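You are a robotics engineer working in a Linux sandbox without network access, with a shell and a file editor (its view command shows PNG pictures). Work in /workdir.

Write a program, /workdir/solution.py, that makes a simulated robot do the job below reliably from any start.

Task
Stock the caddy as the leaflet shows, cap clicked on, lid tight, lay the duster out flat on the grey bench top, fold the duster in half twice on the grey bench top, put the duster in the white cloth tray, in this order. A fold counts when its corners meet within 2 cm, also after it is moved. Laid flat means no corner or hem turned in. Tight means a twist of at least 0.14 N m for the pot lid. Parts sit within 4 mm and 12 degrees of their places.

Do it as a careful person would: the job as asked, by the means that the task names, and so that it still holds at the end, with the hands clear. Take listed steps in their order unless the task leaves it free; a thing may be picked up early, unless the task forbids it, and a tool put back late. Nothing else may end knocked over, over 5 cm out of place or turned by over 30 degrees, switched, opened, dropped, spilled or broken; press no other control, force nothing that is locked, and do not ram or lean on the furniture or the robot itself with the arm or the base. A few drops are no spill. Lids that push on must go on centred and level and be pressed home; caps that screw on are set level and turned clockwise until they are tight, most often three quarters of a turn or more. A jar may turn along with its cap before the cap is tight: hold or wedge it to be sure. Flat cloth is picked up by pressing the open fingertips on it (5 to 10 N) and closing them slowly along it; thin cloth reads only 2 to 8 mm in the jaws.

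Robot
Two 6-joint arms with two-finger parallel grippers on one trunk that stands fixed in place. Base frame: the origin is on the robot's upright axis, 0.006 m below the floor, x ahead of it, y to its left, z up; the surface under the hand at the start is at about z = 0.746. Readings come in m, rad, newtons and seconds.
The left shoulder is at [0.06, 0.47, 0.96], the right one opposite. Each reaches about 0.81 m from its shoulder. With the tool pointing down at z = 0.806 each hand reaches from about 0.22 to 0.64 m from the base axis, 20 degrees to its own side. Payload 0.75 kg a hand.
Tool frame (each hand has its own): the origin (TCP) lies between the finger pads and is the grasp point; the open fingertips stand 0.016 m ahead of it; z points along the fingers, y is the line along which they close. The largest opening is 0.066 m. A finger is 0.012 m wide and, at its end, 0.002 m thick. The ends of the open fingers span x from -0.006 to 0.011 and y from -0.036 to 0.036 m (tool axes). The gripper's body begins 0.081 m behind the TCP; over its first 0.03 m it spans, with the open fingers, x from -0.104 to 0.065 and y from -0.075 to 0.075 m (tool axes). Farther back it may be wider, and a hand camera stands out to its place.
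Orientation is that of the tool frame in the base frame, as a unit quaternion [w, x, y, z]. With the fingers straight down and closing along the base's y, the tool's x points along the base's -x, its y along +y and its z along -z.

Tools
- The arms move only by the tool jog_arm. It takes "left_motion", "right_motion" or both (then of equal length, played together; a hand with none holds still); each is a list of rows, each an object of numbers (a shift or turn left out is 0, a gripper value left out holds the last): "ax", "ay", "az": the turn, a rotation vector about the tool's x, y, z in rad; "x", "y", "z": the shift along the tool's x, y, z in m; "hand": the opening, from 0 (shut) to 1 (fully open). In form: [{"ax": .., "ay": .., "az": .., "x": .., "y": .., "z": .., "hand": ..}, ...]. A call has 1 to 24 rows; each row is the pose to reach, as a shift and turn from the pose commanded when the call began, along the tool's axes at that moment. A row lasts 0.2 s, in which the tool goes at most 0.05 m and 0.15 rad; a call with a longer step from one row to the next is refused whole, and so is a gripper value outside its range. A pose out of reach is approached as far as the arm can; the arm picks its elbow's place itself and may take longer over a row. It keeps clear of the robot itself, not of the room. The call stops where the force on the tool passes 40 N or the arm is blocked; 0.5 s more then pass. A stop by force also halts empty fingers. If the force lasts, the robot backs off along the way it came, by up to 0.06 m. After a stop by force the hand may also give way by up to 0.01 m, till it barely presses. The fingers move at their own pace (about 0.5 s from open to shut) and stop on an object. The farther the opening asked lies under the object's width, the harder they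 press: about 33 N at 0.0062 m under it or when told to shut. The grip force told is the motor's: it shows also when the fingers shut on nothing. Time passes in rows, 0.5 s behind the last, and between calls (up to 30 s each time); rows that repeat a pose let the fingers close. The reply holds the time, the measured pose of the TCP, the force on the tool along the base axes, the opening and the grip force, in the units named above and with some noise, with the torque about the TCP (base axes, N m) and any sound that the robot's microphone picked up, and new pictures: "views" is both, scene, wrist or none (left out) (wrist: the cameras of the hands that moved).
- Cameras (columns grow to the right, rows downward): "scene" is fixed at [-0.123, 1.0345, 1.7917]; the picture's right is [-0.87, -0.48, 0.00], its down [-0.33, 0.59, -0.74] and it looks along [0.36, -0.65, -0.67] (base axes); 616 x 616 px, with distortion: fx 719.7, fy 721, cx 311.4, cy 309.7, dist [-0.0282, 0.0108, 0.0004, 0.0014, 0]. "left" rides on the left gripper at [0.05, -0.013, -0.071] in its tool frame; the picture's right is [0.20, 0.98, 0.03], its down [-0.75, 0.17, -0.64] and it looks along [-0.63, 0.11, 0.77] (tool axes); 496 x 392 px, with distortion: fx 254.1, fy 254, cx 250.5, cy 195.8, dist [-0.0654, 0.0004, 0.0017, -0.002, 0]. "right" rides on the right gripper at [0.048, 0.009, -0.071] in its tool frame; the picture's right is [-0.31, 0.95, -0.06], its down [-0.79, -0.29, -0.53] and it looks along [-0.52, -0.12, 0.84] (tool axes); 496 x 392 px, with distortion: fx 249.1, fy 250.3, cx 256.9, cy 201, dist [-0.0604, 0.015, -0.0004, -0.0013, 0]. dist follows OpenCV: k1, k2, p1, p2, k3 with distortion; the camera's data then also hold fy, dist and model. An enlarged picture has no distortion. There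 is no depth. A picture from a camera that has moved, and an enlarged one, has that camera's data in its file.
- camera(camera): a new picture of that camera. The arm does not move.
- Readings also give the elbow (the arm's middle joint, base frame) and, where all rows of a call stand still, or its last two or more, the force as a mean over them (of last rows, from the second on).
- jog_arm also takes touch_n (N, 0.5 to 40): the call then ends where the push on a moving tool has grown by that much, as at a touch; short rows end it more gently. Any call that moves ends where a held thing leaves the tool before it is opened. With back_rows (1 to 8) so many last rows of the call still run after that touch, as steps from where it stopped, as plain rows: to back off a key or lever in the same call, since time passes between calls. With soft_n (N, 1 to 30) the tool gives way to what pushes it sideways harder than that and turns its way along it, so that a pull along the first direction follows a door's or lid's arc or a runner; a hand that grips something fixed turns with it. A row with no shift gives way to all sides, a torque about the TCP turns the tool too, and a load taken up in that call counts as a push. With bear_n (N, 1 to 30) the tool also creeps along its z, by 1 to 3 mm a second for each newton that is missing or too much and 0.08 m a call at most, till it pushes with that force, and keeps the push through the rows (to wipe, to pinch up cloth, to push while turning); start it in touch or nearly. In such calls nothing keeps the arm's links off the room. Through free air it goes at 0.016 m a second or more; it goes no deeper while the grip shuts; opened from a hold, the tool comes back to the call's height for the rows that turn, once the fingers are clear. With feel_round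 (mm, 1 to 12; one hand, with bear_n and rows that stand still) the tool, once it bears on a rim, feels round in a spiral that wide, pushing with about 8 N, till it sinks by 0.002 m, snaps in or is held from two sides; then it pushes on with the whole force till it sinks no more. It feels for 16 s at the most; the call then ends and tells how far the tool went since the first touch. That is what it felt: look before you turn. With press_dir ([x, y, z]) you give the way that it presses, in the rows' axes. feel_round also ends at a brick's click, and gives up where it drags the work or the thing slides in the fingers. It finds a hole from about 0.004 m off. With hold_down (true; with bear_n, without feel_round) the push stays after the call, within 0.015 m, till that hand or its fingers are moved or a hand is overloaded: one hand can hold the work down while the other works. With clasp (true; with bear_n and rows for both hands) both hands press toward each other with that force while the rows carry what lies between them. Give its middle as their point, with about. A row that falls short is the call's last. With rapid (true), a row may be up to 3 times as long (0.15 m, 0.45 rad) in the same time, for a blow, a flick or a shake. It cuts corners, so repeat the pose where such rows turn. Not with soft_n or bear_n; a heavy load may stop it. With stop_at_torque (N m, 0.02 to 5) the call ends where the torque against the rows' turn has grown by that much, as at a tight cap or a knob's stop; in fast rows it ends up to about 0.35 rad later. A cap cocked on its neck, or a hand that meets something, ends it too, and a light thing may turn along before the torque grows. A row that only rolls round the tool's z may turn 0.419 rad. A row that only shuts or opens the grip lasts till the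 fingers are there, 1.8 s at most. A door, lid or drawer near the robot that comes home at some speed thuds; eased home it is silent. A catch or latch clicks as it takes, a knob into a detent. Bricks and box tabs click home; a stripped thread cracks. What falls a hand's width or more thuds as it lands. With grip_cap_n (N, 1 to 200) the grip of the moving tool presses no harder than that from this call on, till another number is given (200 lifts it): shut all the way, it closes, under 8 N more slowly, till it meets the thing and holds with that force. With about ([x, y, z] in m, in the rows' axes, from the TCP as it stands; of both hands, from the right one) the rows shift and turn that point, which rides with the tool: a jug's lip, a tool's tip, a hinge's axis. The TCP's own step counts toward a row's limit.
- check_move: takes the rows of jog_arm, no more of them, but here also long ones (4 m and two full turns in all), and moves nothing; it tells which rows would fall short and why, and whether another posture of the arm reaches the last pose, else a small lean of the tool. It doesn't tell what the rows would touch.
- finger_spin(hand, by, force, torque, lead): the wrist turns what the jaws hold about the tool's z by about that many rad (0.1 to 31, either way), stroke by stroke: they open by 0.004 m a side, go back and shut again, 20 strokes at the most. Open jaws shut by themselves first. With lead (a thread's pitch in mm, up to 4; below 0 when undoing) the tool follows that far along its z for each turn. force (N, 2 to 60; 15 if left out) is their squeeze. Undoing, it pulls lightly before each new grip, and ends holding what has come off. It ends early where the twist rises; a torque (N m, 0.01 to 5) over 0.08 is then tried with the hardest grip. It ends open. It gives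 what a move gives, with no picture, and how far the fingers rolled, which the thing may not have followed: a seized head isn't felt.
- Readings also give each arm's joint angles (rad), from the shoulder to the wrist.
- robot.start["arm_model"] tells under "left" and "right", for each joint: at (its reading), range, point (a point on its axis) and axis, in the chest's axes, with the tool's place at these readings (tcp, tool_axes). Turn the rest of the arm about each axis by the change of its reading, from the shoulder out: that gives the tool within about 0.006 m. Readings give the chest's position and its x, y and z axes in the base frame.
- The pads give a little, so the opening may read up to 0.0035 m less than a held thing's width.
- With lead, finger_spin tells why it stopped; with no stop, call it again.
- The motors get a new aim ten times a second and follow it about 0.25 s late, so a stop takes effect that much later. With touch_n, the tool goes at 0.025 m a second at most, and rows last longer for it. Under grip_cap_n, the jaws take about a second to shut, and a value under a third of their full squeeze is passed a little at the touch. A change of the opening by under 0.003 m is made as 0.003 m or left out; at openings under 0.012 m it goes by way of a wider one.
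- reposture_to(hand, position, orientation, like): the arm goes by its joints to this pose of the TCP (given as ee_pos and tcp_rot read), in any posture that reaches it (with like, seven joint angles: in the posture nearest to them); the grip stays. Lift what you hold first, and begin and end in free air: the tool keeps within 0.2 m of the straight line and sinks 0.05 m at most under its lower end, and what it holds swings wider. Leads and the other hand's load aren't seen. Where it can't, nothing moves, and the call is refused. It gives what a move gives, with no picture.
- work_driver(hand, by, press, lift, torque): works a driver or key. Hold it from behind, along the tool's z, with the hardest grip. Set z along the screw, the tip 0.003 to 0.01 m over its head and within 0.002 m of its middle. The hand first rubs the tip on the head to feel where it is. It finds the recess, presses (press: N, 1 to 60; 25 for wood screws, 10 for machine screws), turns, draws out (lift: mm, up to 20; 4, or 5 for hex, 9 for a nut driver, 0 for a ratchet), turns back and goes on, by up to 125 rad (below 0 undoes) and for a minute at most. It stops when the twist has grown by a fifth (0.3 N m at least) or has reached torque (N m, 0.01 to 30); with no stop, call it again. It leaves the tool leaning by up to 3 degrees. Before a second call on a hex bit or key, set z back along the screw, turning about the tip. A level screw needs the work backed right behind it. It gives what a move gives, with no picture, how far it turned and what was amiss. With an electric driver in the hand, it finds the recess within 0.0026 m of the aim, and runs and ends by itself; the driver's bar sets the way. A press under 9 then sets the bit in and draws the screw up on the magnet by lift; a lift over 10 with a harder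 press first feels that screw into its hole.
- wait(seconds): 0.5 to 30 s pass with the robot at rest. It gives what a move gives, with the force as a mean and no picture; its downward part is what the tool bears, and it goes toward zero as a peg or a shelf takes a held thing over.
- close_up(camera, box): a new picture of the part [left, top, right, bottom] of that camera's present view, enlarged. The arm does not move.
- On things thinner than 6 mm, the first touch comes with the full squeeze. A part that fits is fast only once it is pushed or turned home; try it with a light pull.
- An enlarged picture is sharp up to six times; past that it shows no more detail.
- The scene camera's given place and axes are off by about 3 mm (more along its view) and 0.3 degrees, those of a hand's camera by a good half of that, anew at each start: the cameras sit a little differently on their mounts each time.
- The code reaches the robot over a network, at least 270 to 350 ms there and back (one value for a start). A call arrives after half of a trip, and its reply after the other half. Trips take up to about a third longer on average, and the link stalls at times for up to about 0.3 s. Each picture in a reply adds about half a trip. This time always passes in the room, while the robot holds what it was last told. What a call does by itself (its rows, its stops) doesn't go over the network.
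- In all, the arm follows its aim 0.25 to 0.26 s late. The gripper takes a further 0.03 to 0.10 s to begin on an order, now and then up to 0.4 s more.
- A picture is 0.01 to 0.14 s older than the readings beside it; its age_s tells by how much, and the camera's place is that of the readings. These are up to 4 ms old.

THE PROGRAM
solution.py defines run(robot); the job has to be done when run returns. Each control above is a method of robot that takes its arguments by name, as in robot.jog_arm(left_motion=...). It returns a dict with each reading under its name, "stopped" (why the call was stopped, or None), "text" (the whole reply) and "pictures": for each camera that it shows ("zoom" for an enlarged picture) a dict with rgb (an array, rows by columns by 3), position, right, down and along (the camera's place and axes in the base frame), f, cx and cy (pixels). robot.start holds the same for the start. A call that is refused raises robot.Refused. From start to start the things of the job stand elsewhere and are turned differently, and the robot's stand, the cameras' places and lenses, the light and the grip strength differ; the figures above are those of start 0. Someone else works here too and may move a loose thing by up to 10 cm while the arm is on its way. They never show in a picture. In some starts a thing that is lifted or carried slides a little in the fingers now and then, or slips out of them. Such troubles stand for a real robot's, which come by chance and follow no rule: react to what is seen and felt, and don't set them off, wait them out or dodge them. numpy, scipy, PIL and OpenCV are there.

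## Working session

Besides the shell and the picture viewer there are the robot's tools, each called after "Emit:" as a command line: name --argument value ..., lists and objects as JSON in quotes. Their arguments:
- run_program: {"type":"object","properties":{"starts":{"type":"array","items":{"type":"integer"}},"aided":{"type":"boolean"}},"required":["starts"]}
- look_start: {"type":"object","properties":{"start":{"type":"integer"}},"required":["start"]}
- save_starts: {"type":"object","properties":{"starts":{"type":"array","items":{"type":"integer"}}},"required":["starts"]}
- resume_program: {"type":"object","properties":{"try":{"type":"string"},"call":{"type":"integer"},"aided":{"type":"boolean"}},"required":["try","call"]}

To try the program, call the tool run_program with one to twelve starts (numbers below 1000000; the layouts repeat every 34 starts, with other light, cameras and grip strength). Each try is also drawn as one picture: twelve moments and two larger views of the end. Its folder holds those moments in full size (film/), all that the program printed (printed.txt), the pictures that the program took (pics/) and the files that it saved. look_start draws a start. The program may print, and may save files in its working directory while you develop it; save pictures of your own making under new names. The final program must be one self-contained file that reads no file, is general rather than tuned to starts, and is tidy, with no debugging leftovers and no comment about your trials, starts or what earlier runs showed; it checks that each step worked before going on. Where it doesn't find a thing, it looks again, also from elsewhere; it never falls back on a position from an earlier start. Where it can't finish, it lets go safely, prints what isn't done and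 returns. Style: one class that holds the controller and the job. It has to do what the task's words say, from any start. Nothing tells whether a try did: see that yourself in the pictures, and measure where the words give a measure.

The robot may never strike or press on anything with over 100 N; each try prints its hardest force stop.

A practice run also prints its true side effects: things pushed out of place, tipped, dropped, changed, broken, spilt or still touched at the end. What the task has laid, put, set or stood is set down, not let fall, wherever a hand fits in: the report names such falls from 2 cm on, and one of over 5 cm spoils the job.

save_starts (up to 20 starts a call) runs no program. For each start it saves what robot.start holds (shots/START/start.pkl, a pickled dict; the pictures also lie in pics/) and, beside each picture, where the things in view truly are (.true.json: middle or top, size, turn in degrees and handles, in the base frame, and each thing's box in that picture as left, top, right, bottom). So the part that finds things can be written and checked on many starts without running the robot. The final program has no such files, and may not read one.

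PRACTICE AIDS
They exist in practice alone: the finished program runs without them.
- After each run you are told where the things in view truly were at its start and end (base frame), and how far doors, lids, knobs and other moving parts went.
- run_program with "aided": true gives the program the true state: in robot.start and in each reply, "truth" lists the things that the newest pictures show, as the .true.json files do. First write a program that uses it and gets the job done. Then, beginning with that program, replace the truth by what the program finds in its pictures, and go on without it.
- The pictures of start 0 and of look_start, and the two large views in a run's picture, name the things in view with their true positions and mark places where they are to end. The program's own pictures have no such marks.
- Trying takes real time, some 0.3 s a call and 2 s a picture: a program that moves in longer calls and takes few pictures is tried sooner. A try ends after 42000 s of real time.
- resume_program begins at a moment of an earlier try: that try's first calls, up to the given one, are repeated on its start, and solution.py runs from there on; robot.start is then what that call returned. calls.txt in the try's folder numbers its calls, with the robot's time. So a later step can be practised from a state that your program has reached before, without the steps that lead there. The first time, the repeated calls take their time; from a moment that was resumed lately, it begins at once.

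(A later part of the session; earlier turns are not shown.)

Emit:
run_program --starts '[26,28,30,32,33,2,5,6,10,12,13,14]' --aided true

```text
start 26: the program ran to its end; ended at 52 s after 70 calls; force stops 0; side effects: none; picture: runs/093_start26/film.png
truly, at the start (base frame, m): care caddy middle [0.148, 0.706, 0.753], turned 11.0 degrees; spray can middle [0.488, 0.589, 0.788], turned -93.0 degrees; grease pot middle [0.233, 0.418, 0.764], turned 137.0 degrees; oil bottle middle [0.367, 0.55, 0.788], turned 168.0 degrees; wire brush middle [0.501, 0.202, 0.753], turned -64.0 degrees; brass rod middle [0.478, 0.162, 0.756], turned 114.0 degrees; polishing stone middle [0.45, 0.126, 0.756], turned -26.0 degrees; pot lid middle [0.394, 0.246, 0.744], turned -98.0 degrees; duster middle [0.457, 0.423, 0.754], its own corners [[0.348, 0.38, 0.738], [0.44, 0.315, 0.74], [0.496, 0.483, 0.738], [0.404, 0.539, 0.738]], 32% lying open; white cloth tray top [0.656, 0.24, 0.742], turned -50.0 degrees; tool rest middle [0.495, 0.142, 0.744], turned -64.0 degrees; cloth tray middle [0.656, 0.24, 0.75], turned -50.0 degrees
truly, at the end (base frame, m): care caddy middle [0.148, 0.706, 0.753], turned 11.0 degrees; spray can middle [0.488, 0.589, 0.788], turned -93.0 degrees; grease pot middle [0.233, 0.418, 0.764], turned 137.0 degrees; oil bottle middle [0.367, 0.55, 0.788], turned 168.0 degrees; wire brush middle [0.501, 0.202, 0.753], turned -64.0 degrees; brass rod middle [0.478, 0.162, 0.756], turned 114.0 degrees; polishing stone middle [0.45, 0.126, 0.756], turned -26.0 degrees; pot lid middle [0.394, 0.246, 0.744], turned -98.0 degrees; duster middle [0.457, 0.423, 0.754], its own corners [[0.348, 0.38, 0.738], [0.44, 0.315, 0.74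], [0.496, 0.483, 0.738], [0.404, 0.539, 0.738]], 32% lying open; white cloth tray top [0.656, 0.24, 0.742], turned -50.0 degrees
Traceback (most recent call last):
  File "solution.py", line 2881, in run
    try: experiment(job)
         ~~~~~~~~~~^^^^^
  File "solution.py", line 2897, in experiment
    j.achieve(j.prepare,tries=3);j.mark('cal')
    ~~~~~~~~~^^^^^^^^^^^^^^^^^^^
  File "solution.py", line 2748, in achieve
    raise RuntimeError(trouble)
RuntimeError: the caddy was not found

start 28: the program ran to its end; ended at 1465 s after 732 calls; force stops 0; side effects: none; picture: runs/093_start28/film.png
truly, at the start (base frame, m): care caddy middle [0.518, 0.237, 0.752], turned -115.0 degrees; spray can middle [0.303, -0.062, 0.788], turned 156.0 degrees; grease pot middle [0.563, 0.085, 0.763], turned -96.0 degrees; oil bottle middle [0.369, 0.293, 0.787], turned -158.0 degrees; wire brush middle [0.363, -0.378, 0.756], turned 78.0 degrees; brass rod middle [0.323, -0.378, 0.754], turned 82.0 degrees; polishing stone middle [0.28, -0.363, 0.755], turned 55.0 degrees; can cap middle [0.391, 0.027, 0.751], turned 83.0 degrees; pot lid middle [0.332, 0.197, 0.743], turned -62.0 degrees; duster middle [0.512, -0.149, 0.756], its own corners [[0.451, -0.078, 0.738], [0.41, -0.173, 0.739], [0.593, -0.169, 0.738], [0.599, -0.054, 0.738]], 28% lying open; grey bench top top [0.581, -0.076, 0.737], turned -91.0 degrees; white cloth tray top [0.604, -0.379, 0.741], turned -98.0 degrees; tool rest middle [0.346, -0.34, 0.743], turned -98.0 degrees; cloth tray middle [0.604, -0.379, 0.75], turned -98.0 degrees; leaflet middle [0.741, 0.182, 0.87], turned -94.0 degrees
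truly, at the end (base frame, m): care caddy middle [0.544, 0.333, 0.752], turned -106.0 degrees; spray can middle [0.578, 0.391, 0.795], turned -163.0 degrees; grease pot middle [0.545, 0.272, 0.77], turned 146.0 degrees; oil bottle middle [0.562, 0.334, 0.794], turned 137.0 degrees; wire brush middle [0.532, 0.404, 0.8], turned 30.0 degrees; brass rod middle [0.516, 0.346, 0.799], turned 73.0 degrees; polishing stone middle [0.498, 0.285, 0.794], turned 74.0 degrees; can cap middle [0.578, 0.391, 0.838], turned 110.0 degrees; pot lid middle [0.545, 0.272, 0.794], turned 17.0 degrees; duster middle [0.438, -0.027, 0.739], its own corners [[0.261, -0.165, 0.738], [0.598, -0.135, 0.738], [0.562, 0.108, 0.738], [0.27, 0.108, 0.738]], 92% lying open; grey bench top top [0.581, -0.076, 0.737], turned -91.0 degrees; white cloth tray top [0.604, -0.379, 0.741], turned -98.0 degrees; tool rest middle [0.348, -0.34, 0.743], turned -97.0 degrees; leaflet middle [0.741, 0.182, 0.87], turned -94.0 degrees; cloth tray middle [0.604, -0.379, 0.75], turned -98.0 degrees
n experiment
    j.achieve(j.fold_duster,tries=8);j.mark('folded');j.achieve(j.put_away,tries=2);j.mark('end')
    ~~~~~~~~~^^^^^^^^^^^^^^^^^^^^^^^
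  File "solution.py", line 2744, in achieve
    return step(*arguments)
  File "solution.py", line 2598, in fold_duster
    self.mark('seen')  #D
    ~~~~~~~~~^^^^^^^^
  File "solution.py", line 2819, in mark
    if name == 'seen' and not self.folds and time.time() - self.t0 > V.get('limit', 1e9): raise KeyError('time')
                                                                                          ^^^^^^^^^^^^^^^^^^^^^^
KeyError: 'time'

start 30: the program ran to its end; ended at 1648 s after 825 calls; force stops 0; side effects: none; picture: runs/093_start30/film.png
truly, at the start (base frame, m): care caddy middle [0.5, 0.23, 0.755], turned 65.0 degrees; spray can middle [0.324, 0.216, 0.79], turned 177.0 degrees; grease pot middle [0.561, 0.033, 0.766], turned -165.0 degrees; oil bottle middle [0.366, 0.145, 0.79], turned -167.0 degrees; wire brush middle [0.401, -0.39, 0.759], turned 95.0 degrees; brass rod middle [0.357, -0.375, 0.756], turned -80.0 degrees; polishing stone middle [0.317, -0.36, 0.753], turned -80.0 degrees; can cap middle [0.354, -0.037, 0.753], turned -140.0 degrees; pot lid middle [0.446, 0.024, 0.746], turned -92.0 degrees; duster middle [0.574, -0.165, 0.758], its own corners [[0.479, -0.132, 0.741], [0.511, -0.239, 0.754], [0.65, -0.152, 0.741], [0.627, -0.035, 0.741]], 32% lying open; grey bench top top [0.613, -0.119, 0.74], turned -93.0 degrees; white cloth tray top [0.674, -0.395, 0.744], turned -110.0 degrees; tool rest middle [0.367, -0.418, 0.746], turned -80.0 degrees
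truly, at the end (base frame, m): care caddy middle [0.548, 0.307, 0.755], turned 55.0 degrees; spray can middle [0.497, 0.264, 0.797], turned 175.0 degrees; grease pot middle [0.568, 0.366, 0.773], turned -179.0 degrees; oil bottle middle [0.53, 0.313, 0.797], turned -77.0 degrees; wire brush middle [0.528, 0.236, 0.803], turned -35.0 degrees; brass rod middle [0.572, 0.286, 0.802], turned -64.0 degrees; polishing stone middle [0.606, 0.338, 0.797], turned 55.0 degrees; can cap middle [0.497, 0.264, 0.841], turned -125.0 degrees; pot lid middle [0.568, 0.366, 0.797], turned 107.0 degrees; duster middle [0.459, -0.027, 0.741], its own corners [[0.635, 0.11, 0.745], [0.282, 0.103, 0.75], [0.287, -0.167, 0.741], [0.601, -0.127, 0.741]], 98% lying open; grey bench top top [0.613, -0.119, 0.74], turned -93.0 degrees; white cloth tray top [0.674, -0.395, 0.744], turned -110.0 degrees; tool rest middle [0.367, -0.418, 0.746], turned -80.0 degrees; cloth tray middle [0.674, -0.395, 0.752], turned -110.0 degrees; leaflet middle [0.832, 0.159, 0.873], turned -85.0 degrees
n experiment
    j.achieve(j.fold_duster,tries=8);j.mark('folded');j.achieve(j.put_away,tries=2);j.mark('end')
    ~~~~~~~~~^^^^^^^^^^^^^^^^^^^^^^^
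  File "solution.py", line 2744, in achieve
    return step(*arguments)
  File "solution.py", line 2598, in fold_duster
    self.mark('seen')  #D
    ~~~~~~~~~^^^^^^^^
  File "solution.py", line 2819, in mark
    if name == 'seen' and not self.folds and time.time() - self.t0 > V.get('limit', 1e9): raise KeyError('time')
                                                                                          ^^^^^^^^^^^^^^^^^^^^^^
KeyError: 'time'

start 32: the program ran to its end; ended at 1683 s after 871 calls; force stops 0; side effects: none; picture: runs/093_start32/film.png
truly, at the start (base frame, m): care caddy middle [0.564, 0.158, 0.758], turned -100.0 degrees; spray can middle [0.378, -0.09, 0.794], turned -135.0 degrees; grease pot middle [0.428, 0.02, 0.769], turned -89.0 degrees; oil bottle middle [0.458, 0.362, 0.794], turned -167.0 degrees; wire brush middle [0.394, -0.372, 0.762], turned 80.0 degrees; brass rod middle [0.351, -0.396, 0.758], turned 87.0 degrees; polishing stone middle [0.306, -0.393, 0.758], turned 87.0 degrees; can cap middle [0.29, 0.068, 0.757], turned 97.0 degrees; pot lid middle [0.585, 0.39, 0.75], turned 87.0 degrees; duster middle [0.531, -0.197, 0.76], its own corners [[0.493, -0.127, 0.744], [0.422, -0.215, 0.744], [0.615, -0.23, 0.744], [0.652, -0.13, 0.758]], 30% lying open; grey bench top top [0.596, -0.145, 0.743], turned -90.0 degrees; white cloth tray top [0.618, -0.476, 0.747], turned -112.0 degrees; tool rest middle [0.363, -0.343, 0.749], turned -93.0 degrees; cloth tray middle [0.618, -0.476, 0.756], turned -112.0 degrees
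truly, at the end (base frame, m): care caddy middle [0.566, 0.17, 0.758], turned -97.0 degrees; spray can middle [0.592, 0.232, 0.801], turned -97.0 degrees; grease pot middle [0.577, 0.11, 0.776], turned 179.0 degrees; oil bottle middle [0.585, 0.172, 0.801], turned 55.0 degrees; wire brush middle [0.545, 0.238, 0.806], turned -18.0 degrees; brass rod middle [0.535, 0.179, 0.805], turned -59.0 degrees; polishing stone middle [0.527, 0.117, 0.8], turned -7.0 degrees; can cap middle [0.592, 0.232, 0.845], turned 124.0 degrees; pot lid middle [0.577, 0.11, 0.8], turned 146.0 degrees; duster middle [0.414, -0.088, 0.746], its own corners [[0.52, -0.262, 0.744], [0.513, 0.053, 0.744], [0.279, 0.066, 0.744], [0.276, -0.257, 0.744]], 92% lying open; grey bench top top [0.596, -0.145, 0.743], turned -90.0 degrees; white cloth tray top [0.618, -0.476, 0.747], turned -112.0 degrees; tool rest middle [0.364, -0.343, 0.749], turned -93.0 degrees; cloth tray middle [0.618, -0.476, 0.756], turned -112.0 degrees; leaflet middle [0.759, 0.194, 0.876], turned -87.0 degrees
n experiment
    j.achieve(j.fold_duster,tries=8);j.mark('folded');j.achieve(j.put_away,tries=2);j.mark('end')
    ~~~~~~~~~^^^^^^^^^^^^^^^^^^^^^^^
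  File "solution.py", line 2744, in achieve
    return step(*arguments)
  File "solution.py", line 2598, in fold_duster
    self.mark('seen')  #D
    ~~~~~~~~~^^^^^^^^
  File "solution.py", line 2819, in mark
    if name == 'seen' and not self.folds and time.time() - self.t0 > V.get('limit', 1e9): raise KeyError('time')
                                                                                          ^^^^^^^^^^^^^^^^^^^^^^
KeyError: 'time'

start 33: the program ran to its end; ended at 1683 s after 835 calls; force stops 0; side effects: none; picture: runs/093_start33/film.png
truly, at the start (base frame, m): care caddy middle [0.445, 0.16, 0.746], turned -99.0 degrees; spray can middle [0.576, 0.142, 0.782], turned -17.0 degrees; grease pot middle [0.313, 0.155, 0.757], turned 94.0 degrees; oil bottle middle [0.518, 0.333, 0.782], turned 1.0 degrees; wire brush middle [0.324, -0.46, 0.75], turned -90.0 degrees; brass rod middle [0.28, -0.47, 0.749], turned -92.0 degrees; polishing stone middle [0.235, -0.476, 0.749], turned -94.0 degrees; can cap middle [0.356, -0.017, 0.745], turned -137.0 degrees; pot lid middle [0.427, -0.001, 0.738], turned -177.0 degrees; duster middle [0.474, -0.195, 0.749], its own corners [[0.426, -0.116, 0.732], [0.372, -0.218, 0.735], [0.529, -0.212, 0.732], [0.549, -0.076, 0.732]], 32% lying open; grey bench top top [0.546, -0.164, 0.732], turned -95.0 degrees; white cloth tray top [0.59, -0.465, 0.735], turned -110.0 degrees; tool rest middle [0.269, -0.487, 0.737], turned -87.0 degrees; cloth tray middle [0.59, -0.465, 0.744], turned -110.0 degrees
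truly, at the end (base frame, m): care caddy middle [0.429, 0.298, 0.746], turned -77.0 degrees; spray can middle [0.431, 0.365, 0.789], turned -20.0 degrees; grease pot middle [0.459, 0.244, 0.764], turned -92.0 degrees; oil bottle middle [0.446, 0.307, 0.788], turned -49.0 degrees; wire brush middle [0.385, 0.353, 0.794], turned -178.0 degrees; brass rod middle [0.399, 0.296, 0.793], turned 19.0 degrees; polishing stone middle [0.41, 0.234, 0.788], turned 102.0 degrees; can cap middle [0.431, 0.365, 0.833], turned -113.0 degrees; pot lid middle [0.459, 0.244, 0.788], turned -107.0 degrees; duster middle [0.454, -0.126, 0.735], its own corners [[0.388, -0.26, 0.732], [0.591, -0.233, 0.732], [0.618, 0.026, 0.732], [0.299, -0.051, 0.732]], 84% lying open; grey bench top top [0.546, -0.164, 0.732], turned -95.0 degrees; white cloth tray top [0.59, -0.465, 0.735], turned -110.0 degrees; cloth tray middle [0.59, -0.465, 0.744], turned -110.0 degrees; tool rest middle [0.33, -0.471, 0.737], turned -83.0 degrees; leaflet middle [0.784, 0.069, 0.864], turned -97.0 degrees
n experiment
    j.achieve(j.fold_duster,tries=8);j.mark('folded');j.achieve(j.put_away,tries=2);j.mark('end')
    ~~~~~~~~~^^^^^^^^^^^^^^^^^^^^^^^
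  File "solution.py", line 2744, in achieve
    return step(*arguments)
  File "solution.py", line 2598, in fold_duster
    self.mark('seen')  #D
    ~~~~~~~~~^^^^^^^^
  File "solution.py", line 2819, in mark
    if name == 'seen' and not self.folds and time.time() - self.t0 > V.get('limit', 1e9): raise KeyError('time')
                                                                                          ^^^^^^^^^^^^^^^^^^^^^^
KeyError: 'time'

start 2: the program ran to its end; ended at 1625 s after 832 calls; force stops 0; side effects: none; picture: runs/093_start2/film.png
truly, at the start (base frame, m): care caddy middle [0.539, 0.125, 0.749], turned 73.0 degrees; spray can middle [0.279, 0.244, 0.785], turned -31.0 degrees; grease pot middle [0.565, 0.261, 0.76], turned -95.0 degrees; oil bottle middle [0.491, 0.307, 0.785], turned -130.0 degrees; wire brush middle [0.338, -0.409, 0.748], turned -113.0 degrees; brass rod middle [0.312, -0.421, 0.752], turned -119.0 degrees; polishing stone middle [0.272, -0.429, 0.748], turned 64.0 degrees; can cap middle [0.334, 0.07, 0.748], turned -27.0 degrees; pot lid middle [0.303, -0.064, 0.741], turned -66.0 degrees; duster middle [0.46, -0.123, 0.753], its own corners [[0.376, -0.062, 0.735], [0.371, -0.173, 0.737], [0.54, -0.132, 0.735], [0.522, -0.009, 0.741]], 27% lying open; grey bench top top [0.556, -0.123, 0.734], turned -91.0 degrees; white cloth tray top [0.553, -0.367, 0.738], turned -108.0 degrees; cloth tray middle [0.553, -0.367, 0.747], turned -108.0 degrees; tool rest middle [0.3, -0.386, 0.74], turned -116.0 degrees
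truly, at the end (base frame, m): care caddy middle [0.565, 0.261, 0.749], turned 63.0 degrees; spray can middle [0.52, 0.212, 0.792], turned -36.0 degrees; grease pot middle [0.576, 0.322, 0.767], turned 119.0 degrees; oil bottle middle [0.547, 0.266, 0.792], turned 156.0 degrees; wire brush middle [0.561, 0.19, 0.797], turned -72.0 degrees; brass rod middle [0.591, 0.243, 0.796], turned 41.0 degrees; polishing stone middle [0.62, 0.298, 0.791], turned 63.0 degrees; can cap middle [0.52, 0.212, 0.835], turned -21.0 degrees; pot lid middle [0.576, 0.322, 0.791], turned 68.0 degrees; duster middle [0.364, -0.135, 0.742], its own corners [[0.482, -0.257, 0.735], [0.457, -0.072, 0.735], [0.255, 0.04, 0.735], [0.36, -0.171, 0.735]], 57% lying open; grey bench top top [0.556, -0.123, 0.734], turned -91.0 degrees; white cloth tray top [0.585, -0.404, 0.738], turned -119.0 degrees; tool rest middle [0.299, -0.386, 0.74], turned -117.0 degrees; cloth tray middle [0.585, -0.404, 0.747], turned -119.0 degrees; leaflet middle [0.77, 0.189, 0.867], turned -95.0 degrees
n experiment
    j.achieve(j.fold_duster,tries=8);j.mark('folded');j.achieve(j.put_away,tries=2);j.mark('end')
    ~~~~~~~~~^^^^^^^^^^^^^^^^^^^^^^^
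  File "solution.py", line 2744, in achieve
    return step(*arguments)
  File "solution.py", line 2598, in fold_duster
    self.mark('seen')  #D
    ~~~~~~~~~^^^^^^^^
  File "solution.py", line 2819, in mark
    if name == 'seen' and not self.folds and time.time() - self.t0 > V.get('limit', 1e9): raise KeyError('time')
                                                                                          ^^^^^^^^^^^^^^^^^^^^^^
KeyError: 'time'

start 5: the program ran to its end; ended at 1728 s after 905 calls; force stops 0; side effects: none; picture: runs/093_start5/film.png
truly, at the start (base frame, m): care caddy middle [0.59, 0.26, 0.763], turned -99.0 degrees; spray can middle [0.504, 0.235, 0.799], turned -144.0 degrees; grease pot middle [0.334, 0.009, 0.774], turned 47.0 degrees; oil bottle middle [0.426, 0.236, 0.799], turned -5.0 degrees; wire brush middle [0.337, -0.472, 0.765], turned 47.0 degrees; brass rod middle [0.3, -0.447, 0.763], turned 47.0 degrees; polishing stone middle [0.266, -0.418, 0.763], turned 47.0 degrees; can cap middle [0.42, 0.083, 0.762], turned 64.0 degrees; pot lid middle [0.515, 0.058, 0.755], turned -77.0 degrees; duster middle [0.461, -0.173, 0.765], its own corners [[0.348, -0.135, 0.749], [0.388, -0.242, 0.751], [0.538, -0.148, 0.749], [0.459, -0.051, 0.749]], 32% lying open; grey bench top top [0.573, -0.142, 0.748], turned -96.0 degrees; white cloth tray top [0.609, -0.366, 0.752], turned -101.0 degrees; tool rest middle [0.334, -0.408, 0.754], turned -133.0 degrees
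truly, at the end (base frame, m): care caddy middle [0.582, 0.301, 0.763], turned -121.0 degrees; spray can middle [0.631, 0.347, 0.806], turned -166.0 degrees; grease pot middle [0.569, 0.241, 0.781], turned -123.0 degrees; oil bottle middle [0.6, 0.296, 0.806], turned 48.0 degrees; wire brush middle [0.588, 0.373, 0.811], turned -31.0 degrees; brass rod middle [0.565, 0.317, 0.81], turned -31.0 degrees; polishing stone middle [0.53, 0.251, 0.804], turned -29.0 degrees; can cap middle [0.631, 0.347, 0.85], turned 56.0 degrees; pot lid middle [0.569, 0.241, 0.805], turned -95.0 degrees; duster middle [0.387, -0.017, 0.759], its own corners [[0.334, 0.075, 0.749], [0.318, -0.215, 0.754], [0.541, -0.082, 0.768], [0.324, 0.179, 0.752]], 53% lying open; grey bench top top [0.573, -0.142, 0.748], turned -96.0 degrees; white cloth tray top [0.609, -0.366, 0.752], turned -101.0 degrees; leaflet middle [0.783, 0.121, 0.881], turned -94.0 degrees; cloth tray middle [0.609, -0.366, 0.761], turned -101.0 degrees; tool rest middle [0.334, -0.408, 0.754], turned -133.0 degrees
n experiment
    j.achieve(j.fold_duster,tries=8);j.mark('folded');j.achieve(j.put_away,tries=2);j.mark('end')
    ~~~~~~~~~^^^^^^^^^^^^^^^^^^^^^^^
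  File "solution.py", line 2744, in achieve
    return step(*arguments)
  File "solution.py", line 2598, in fold_duster
    self.mark('seen')  #D
    ~~~~~~~~~^^^^^^^^
  File "solution.py", line 2819, in mark
    if name == 'seen' and not self.folds and time.time() - self.t0 > V.get('limit', 1e9): raise KeyError('time')
                                                                                          ^^^^^^^^^^^^^^^^^^^^^^
KeyError: 'time'

start 6: the program ran to its end; ended at 1682 s after 852 calls; force stops 0; side effects: none; picture: runs/093_start6/film.png
truly, at the start (base frame, m): care caddy middle [0.533, 0.333, 0.756], turned -65.0 degrees; spray can middle [0.43, 0.216, 0.792], turned -158.0 degrees; grease pot middle [0.333, 0.169, 0.767], turned -125.0 degrees; oil bottle middle [0.65, -0.024, 0.791], turned 52.0 degrees; wire brush middle [0.41, -0.355, 0.76], turned 63.0 degrees; brass rod middle [0.367, -0.371, 0.758], turned 86.0 degrees; polishing stone middle [0.324, -0.382, 0.747], turned -134.0 degrees; can cap middle [0.313, 0.02, 0.755], turned 52.0 degrees; pot lid middle [0.531, 0.073, 0.748], turned -174.0 degrees; duster middle [0.533, -0.136, 0.761], its own corners [[0.479, -0.066, 0.742], [0.455, -0.179, 0.756], [0.59, -0.144, 0.742], [0.596, -0.026, 0.761]], 24% lying open; grey bench top top [0.605, -0.113, 0.741], turned -89.0 degrees; white cloth tray top [0.617, -0.453, 0.745], turned -113.0 degrees; tool rest middle [0.413, -0.337, 0.747], turned -94.0 degrees; cloth tray middle [0.617, -0.453, 0.754], turned -113.0 degrees
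truly, at the end (base frame, m): care caddy middle [0.533, 0.333, 0.756], turned -66.0 degrees; spray can middle [0.523, 0.399, 0.799], turned -133.0 degrees; grease pot middle [0.572, 0.287, 0.774], turned 99.0 degrees; oil bottle middle [0.548, 0.345, 0.798], turned -79.0 degrees; wire brush middle [0.478, 0.379, 0.804], turned 149.0 degrees; brass rod middle [0.503, 0.323, 0.803], turned -40.0 degrees; polishing stone middle [0.528, 0.267, 0.798], turned 25.0 degrees; can cap middle [0.523, 0.399, 0.842], turned 103.0 degrees; pot lid middle [0.572, 0.287, 0.798], turned -59.0 degrees; duster middle [0.434, -0.016, 0.744], its own corners [[0.284, 0.076, 0.771], [0.605, 0.115, 0.742], [0.609, -0.149, 0.744], [0.291, -0.112, 0.77]], 93% lying open; grey bench top top [0.605, -0.113, 0.741], turned -89.0 degrees; white cloth tray top [0.617, -0.453, 0.745], turned -113.0 degrees; tool rest middle [0.425, -0.321, 0.747], turned -95.0 degrees; leaflet middle [0.798, 0.073, 0.874], turned -92.0 degrees; cloth tray middle [0.617, -0.453, 0.754], turned -113.0 degrees
n experiment
    j.achieve(j.fold_duster,tries=8);j.mark('folded');j.achieve(j.put_away,tries=2);j.mark('end')
    ~~~~~~~~~^^^^^^^^^^^^^^^^^^^^^^^
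  File "solution.py", line 2744, in achieve
    return step(*arguments)
  File "solution.py", line 2598, in fold_duster
    self.mark('seen')  #D
    ~~~~~~~~~^^^^^^^^
  File "solution.py", line 2819, in mark
    if name == 'seen' and not self.folds and time.time() - self.t0 > V.get('limit', 1e9): raise KeyError('time')
                                                                                          ^^^^^^^^^^^^^^^^^^^^^^
KeyError: 'time'

start 10: the program ran to its end; ended at 1516 s after 800 calls; force stops 1, the hardest at 40 N; side effects: none; picture: runs/093_start10/film.png
truly, at the start (base frame, m): care caddy middle [0.536, 0.245, 0.751], turned -79.0 degrees; spray can middle [0.428, 0.235, 0.787], turned -88.0 degrees; grease pot middle [0.364, 0.055, 0.762], turned -120.0 degrees; oil bottle middle [0.434, -0.025, 0.786], turned 90.0 degrees; wire brush middle [0.397, -0.353, 0.752], turned 116.0 degrees; brass rod middle [0.357, -0.346, 0.754], turned 106.0 degrees; polishing stone middle [0.308, -0.366, 0.742], turned 38.0 degrees; can cap middle [0.314, 0.115, 0.75], turned -160.0 degrees; pot lid middle [0.415, 0.313, 0.743], turned 8.0 degrees; duster middle [0.498, -0.13, 0.756], its own corners [[0.427, -0.069, 0.737], [0.423, -0.193, 0.744], [0.57, -0.126, 0.737], [0.545, -0.009, 0.737]], 28% lying open; grey bench top top [0.57, -0.095, 0.736], turned -85.0 degrees; white cloth tray top [0.627, -0.348, 0.74], turned -72.0 degrees; tool rest middle [0.375, -0.306, 0.742], turned -64.0 degrees; cloth tray middle [0.627, -0.348, 0.749], turned -72.0 degrees
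truly, at the end (base frame, m): care caddy middle [0.49, 0.331, 0.751], turned -66.0 degrees; spray can middle [0.479, 0.398, 0.794], turned -93.0 degrees; grease pot middle [0.53, 0.284, 0.769], turned 99.0 degrees; oil bottle middle [0.505, 0.343, 0.793], turned -133.0 degrees; wire brush middle [0.436, 0.377, 0.799], turned 134.0 degrees; brass rod middle [0.458, 0.323, 0.798], turned 20.0 degrees; polishing stone middle [0.486, 0.265, 0.793], turned 25.0 degrees; can cap middle [0.479, 0.398, 0.837], turned -143.0 degrees; pot lid middle [0.53, 0.284, 0.793], turned 119.0 degrees; duster middle [0.409, -0.014, 0.738], its own corners [[0.549, -0.184, 0.737], [0.51, 0.141, 0.755], [0.265, 0.16, 0.737], [0.285, -0.184, 0.737]], 98% lying open; grey bench top top [0.57, -0.095, 0.736], turned -85.0 degrees; white cloth tray top [0.627, -0.348, 0.74], turned -72.0 degrees; tool rest middle [0.375, -0.306, 0.742], turned -64.0 degrees; leaflet middle [0.763, 0.182, 0.869], turned -81.0 degrees; cloth tray middle [0.627, -0.348, 0.749], turned -72.0 degrees
n experiment
    j.achieve(j.fold_duster,tries=8);j.mark('folded');j.achieve(j.put_away,tries=2);j.mark('end')
    ~~~~~~~~~^^^^^^^^^^^^^^^^^^^^^^^
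  File "solution.py", line 2744, in achieve
    return step(*arguments)
  File "solution.py", line 2598, in fold_duster
    self.mark('seen')  #D
    ~~~~~~~~~^^^^^^^^
  File "solution.py", line 2819, in mark
    if name == 'seen' and not self.folds and time.time() - self.t0 > V.get('limit', 1e9): raise KeyError('time')
                                                                                          ^^^^^^^^^^^^^^^^^^^^^^
KeyError: 'time'

start 12: the program ran to its end; ended at 1463 s after 759 calls; force stops 0; side effects: none; picture: runs/093_start12/film.png
truly, at the start (base frame, m): care caddy middle [0.499, 0.303, 0.755], turned 55.0 degrees; spray can middle [0.323, 0.358, 0.791], turned 67.0 degrees; grease pot middle [0.311, 0.212, 0.766], turned -149.0 degrees; oil bottle middle [0.294, 0.286, 0.79], turned 75.0 degrees; wire brush middle [0.341, -0.337, 0.759], turned -56.0 degrees; brass rod middle [0.371, -0.328, 0.758], turned 121.0 degrees; polishing stone middle [0.278, -0.336, 0.755], turned 32.0 degrees; can cap middle [0.337, 0.155, 0.754], turned -18.0 degrees; pot lid middle [0.283, -0.064, 0.747], turned 3.0 degrees; duster middle [0.477, -0.029, 0.759], its own corners [[0.377, 0.009, 0.746], [0.415, -0.102, 0.741], [0.537, 0.01, 0.741], [0.463, 0.074, 0.741]], 27% lying open; grey bench top top [0.583, -0.016, 0.74], turned -89.0 degrees; white cloth tray top [0.547, -0.368, 0.744], turned -109.0 degrees; tool rest middle [0.35, -0.306, 0.746], turned -58.0 degrees
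truly, at the end (base frame, m): care caddy middle [0.58, 0.407, 0.755], turned 48.0 degrees; spray can middle [0.524, 0.371, 0.798], turned 48.0 degrees; grease pot middle [0.607, 0.463, 0.773], turned 172.0 degrees; oil bottle middle [0.563, 0.415, 0.797], turned 151.0 degrees; wire brush middle [0.56, 0.34, 0.803], turned 138.0 degrees; brass rod middle [0.599, 0.383, 0.802], turned -1.0 degrees; polishing stone middle [0.642, 0.43, 0.797], turned -41.0 degrees; can cap middle [0.524, 0.371, 0.841], turned -10.0 degrees; pot lid middle [0.607, 0.463, 0.797], turned -116.0 degrees; duster middle [0.421, 0.047, 0.742], its own corners [[0.58, 0.204, 0.741], [0.259, 0.135, 0.741], [0.263, -0.114, 0.744], [0.563, -0.036, 0.741]], 97% lying open; grey bench top top [0.583, -0.016, 0.74], turned -89.0 degrees; white cloth tray top [0.547, -0.368, 0.744], turned -109.0 degrees; tool rest middle [0.35, -0.306, 0.746], turned -58.0 degrees; cloth tray middle [0.547, -0.368, 0.753], turned -109.0 degrees; leaflet middle [0.772, 0.17, 0.873], turned -96.0 degrees
n experiment
    j.achieve(j.fold_duster,tries=8);j.mark('folded');j.achieve(j.put_away,tries=2);j.mark('end')
    ~~~~~~~~~^^^^^^^^^^^^^^^^^^^^^^^
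  File "solution.py", line 2744, in achieve
    return step(*arguments)
  File "solution.py", line 2598, in fold_duster
    self.mark('seen')  #D
    ~~~~~~~~~^^^^^^^^
  File "solution.py", line 2819, in mark
    if name == 'seen' and not self.folds and time.time() - self.t0 > V.get('limit', 1e9): raise KeyError('time')
                                                                                          ^^^^^^^^^^^^^^^^^^^^^^
KeyError: 'time'

start 13: the program ran to its end; ended at 1448 s after 750 calls; force stops 0; side effects: none; picture: runs/093_start13/film.png
truly, at the start (base frame, m): care caddy middle [0.551, 0.35, 0.76], turned 61.0 degrees; spray can middle [0.476, 0.218, 0.795], turned -122.0 degrees; grease pot middle [0.386, 0.15, 0.771], turned -18.0 degrees; oil bottle middle [0.383, 0.405, 0.795], turned 91.0 degrees; wire brush middle [0.359, -0.245, 0.765], turned -82.0 degrees; brass rod middle [0.317, -0.271, 0.763], turned -68.0 degrees; polishing stone middle [0.272, -0.269, 0.763], turned -66.0 degrees; can cap middle [0.342, 0.239, 0.758], turned -101.0 degrees; pot lid middle [0.398, 0.273, 0.751], turned -120.0 degrees; duster middle [0.513, -0.03, 0.765], its own corners [[0.444, 0.041, 0.746], [0.422, -0.066, 0.746], [0.574, -0.034, 0.746], [0.577, 0.074, 0.746]], 26% lying open; grey bench top top [0.563, 0.019, 0.745], turned -92.0 degrees; white cloth tray top [0.537, -0.273, 0.749], turned -77.0 degrees; tool rest middle [0.329, -0.279, 0.751], turned -82.0 degrees; cloth tray middle [0.537, -0.273, 0.757], turned -77.0 degrees; leaflet middle [0.771, 0.327, 0.877], turned -89.0 degrees
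truly, at the end (base frame, m): care caddy middle [0.563, 0.437, 0.76], turned 62.0 degrees; spray can middle [0.517, 0.388, 0.802], turned -108.0 degrees; grease pot middle [0.574, 0.496, 0.778], turned -118.0 degrees; oil bottle middle [0.545, 0.44, 0.802], turned 152.0 degrees; wire brush middle [0.56, 0.366, 0.808], turned 62.0 degrees; brass rod middle [0.587, 0.418, 0.807], turned 72.0 degrees; polishing stone middle [0.617, 0.474, 0.802], turned -28.0 degrees; can cap middle [0.517, 0.388, 0.846], turned -102.0 degrees; pot lid middle [0.574, 0.496, 0.802], turned 38.0 degrees; duster middle [0.537, -0.278, 0.755], its own corners [[0.461, -0.215, 0.75], [0.479, -0.22, 0.771], [0.436, -0.215, 0.75], [0.453, -0.229, 0.75]], 26% lying open; grey bench top top [0.563, 0.019, 0.745], turned -92.0 degrees; white cloth tray top [0.537, -0.273, 0.749], turned -77.0 degrees; cloth tray middle [0.537, -0.273, 0.757], turned -77.0 degrees; tool rest middle [0.329, -0.279, 0.751], turned -83.0 degrees; leaflet middle [0.771, 0.327, 0.877], turned -89.0 degrees

start 14: the program ran to its end; ended at 1557 s after 798 calls; force stops 0; side effects: none; picture: runs/093_start14/film.png
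truly, at the start (base frame, m): care caddy middle [0.581, 0.273, 0.763], turned -97.0 degrees; spray can middle [0.356, 0.102, 0.799], turned -79.0 degrees; grease pot middle [0.338, -0.071, 0.774], turned 130.0 degrees; oil bottle middle [0.474, 0.053, 0.798], turned -22.0 degrees; wire brush middle [0.389, -0.425, 0.767], turned -35.0 degrees; brass rod middle [0.346, -0.43, 0.766], turned 9.0 degrees; polishing stone middle [0.288, -0.43, 0.754], turned 7.0 degrees; can cap middle [0.611, 0.073, 0.762], turned 124.0 degrees; pot lid middle [0.312, 0.173, 0.755], turned -107.0 degrees; duster middle [0.503, -0.111, 0.768], its own corners [[0.41, -0.066, 0.749], [0.437, -0.172, 0.763], [0.566, -0.103, 0.749], [0.547, 0.01, 0.756]], 24% lying open; grey bench top top [0.6, -0.11, 0.748], turned -89.0 degrees; white cloth tray top [0.623, -0.374, 0.752], turned -115.0 degrees; tool rest middle [0.37, -0.411, 0.754], turned -35.0 degrees; cloth tray middle [0.623, -0.374, 0.761], turned -115.0 degrees
truly, at the end (base frame, m): care caddy middle [0.588, 0.321, 0.763], turned -106.0 degrees; spray can middle [0.624, 0.378, 0.806], turned -60.0 degrees; grease pot middle [0.59, 0.261, 0.781], turned 75.0 degrees; oil bottle middle [0.608, 0.321, 0.805], turned 64.0 degrees; wire brush middle [0.576, 0.391, 0.811], turned 75.0 degrees; brass rod middle [0.56, 0.335, 0.81], turned 75.0 degrees; polishing stone middle [0.542, 0.274, 0.805], turned -16.0 degrees; can cap middle [0.624, 0.378, 0.849], turned 151.0 degrees; pot lid middle [0.59, 0.261, 0.805], turned -4.0 degrees; duster middle [0.438, -0.01, 0.75], its own corners [[0.595, -0.168, 0.749], [0.536, 0.165, 0.749], [0.28, 0.149, 0.749], [0.327, -0.202, 0.751]], 99% lying open; grey bench top top [0.6, -0.11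, 0.748], turned -89.0 degrees; white cloth tray top [0.623, -0.374, 0.752], turned -115.0 degrees; tool rest middle [0.37, -0.41, 0.754], turned -36.0 degrees; cloth tray middle [0.623, -0.374, 0.761], turned -115.0 degrees; leaflet middle [0.794, 0.174, 0.881], turned -96.0 degrees
n experiment
    j.achieve(j.fold_duster,tries=8);j.mark('folded');j.achieve(j.put_away,tries=2);j.mark('end')
    ~~~~~~~~~^^^^^^^^^^^^^^^^^^^^^^^
  File "solution.py", line 2744, in achieve
    return step(*arguments)
  File "solution.py", line 2598, in fold_duster
    self.mark('seen')  #D
    ~~~~~~~~~^^^^^^^^
  File "solution.py", line 2819, in mark
    if name == 'seen' and not self.folds and time.time() - self.t0 > V.get('limit', 1e9): raise KeyError('time')
                                                                                          ^^^^^^^^^^^^^^^^^^^^^^
KeyError: 'time'
```

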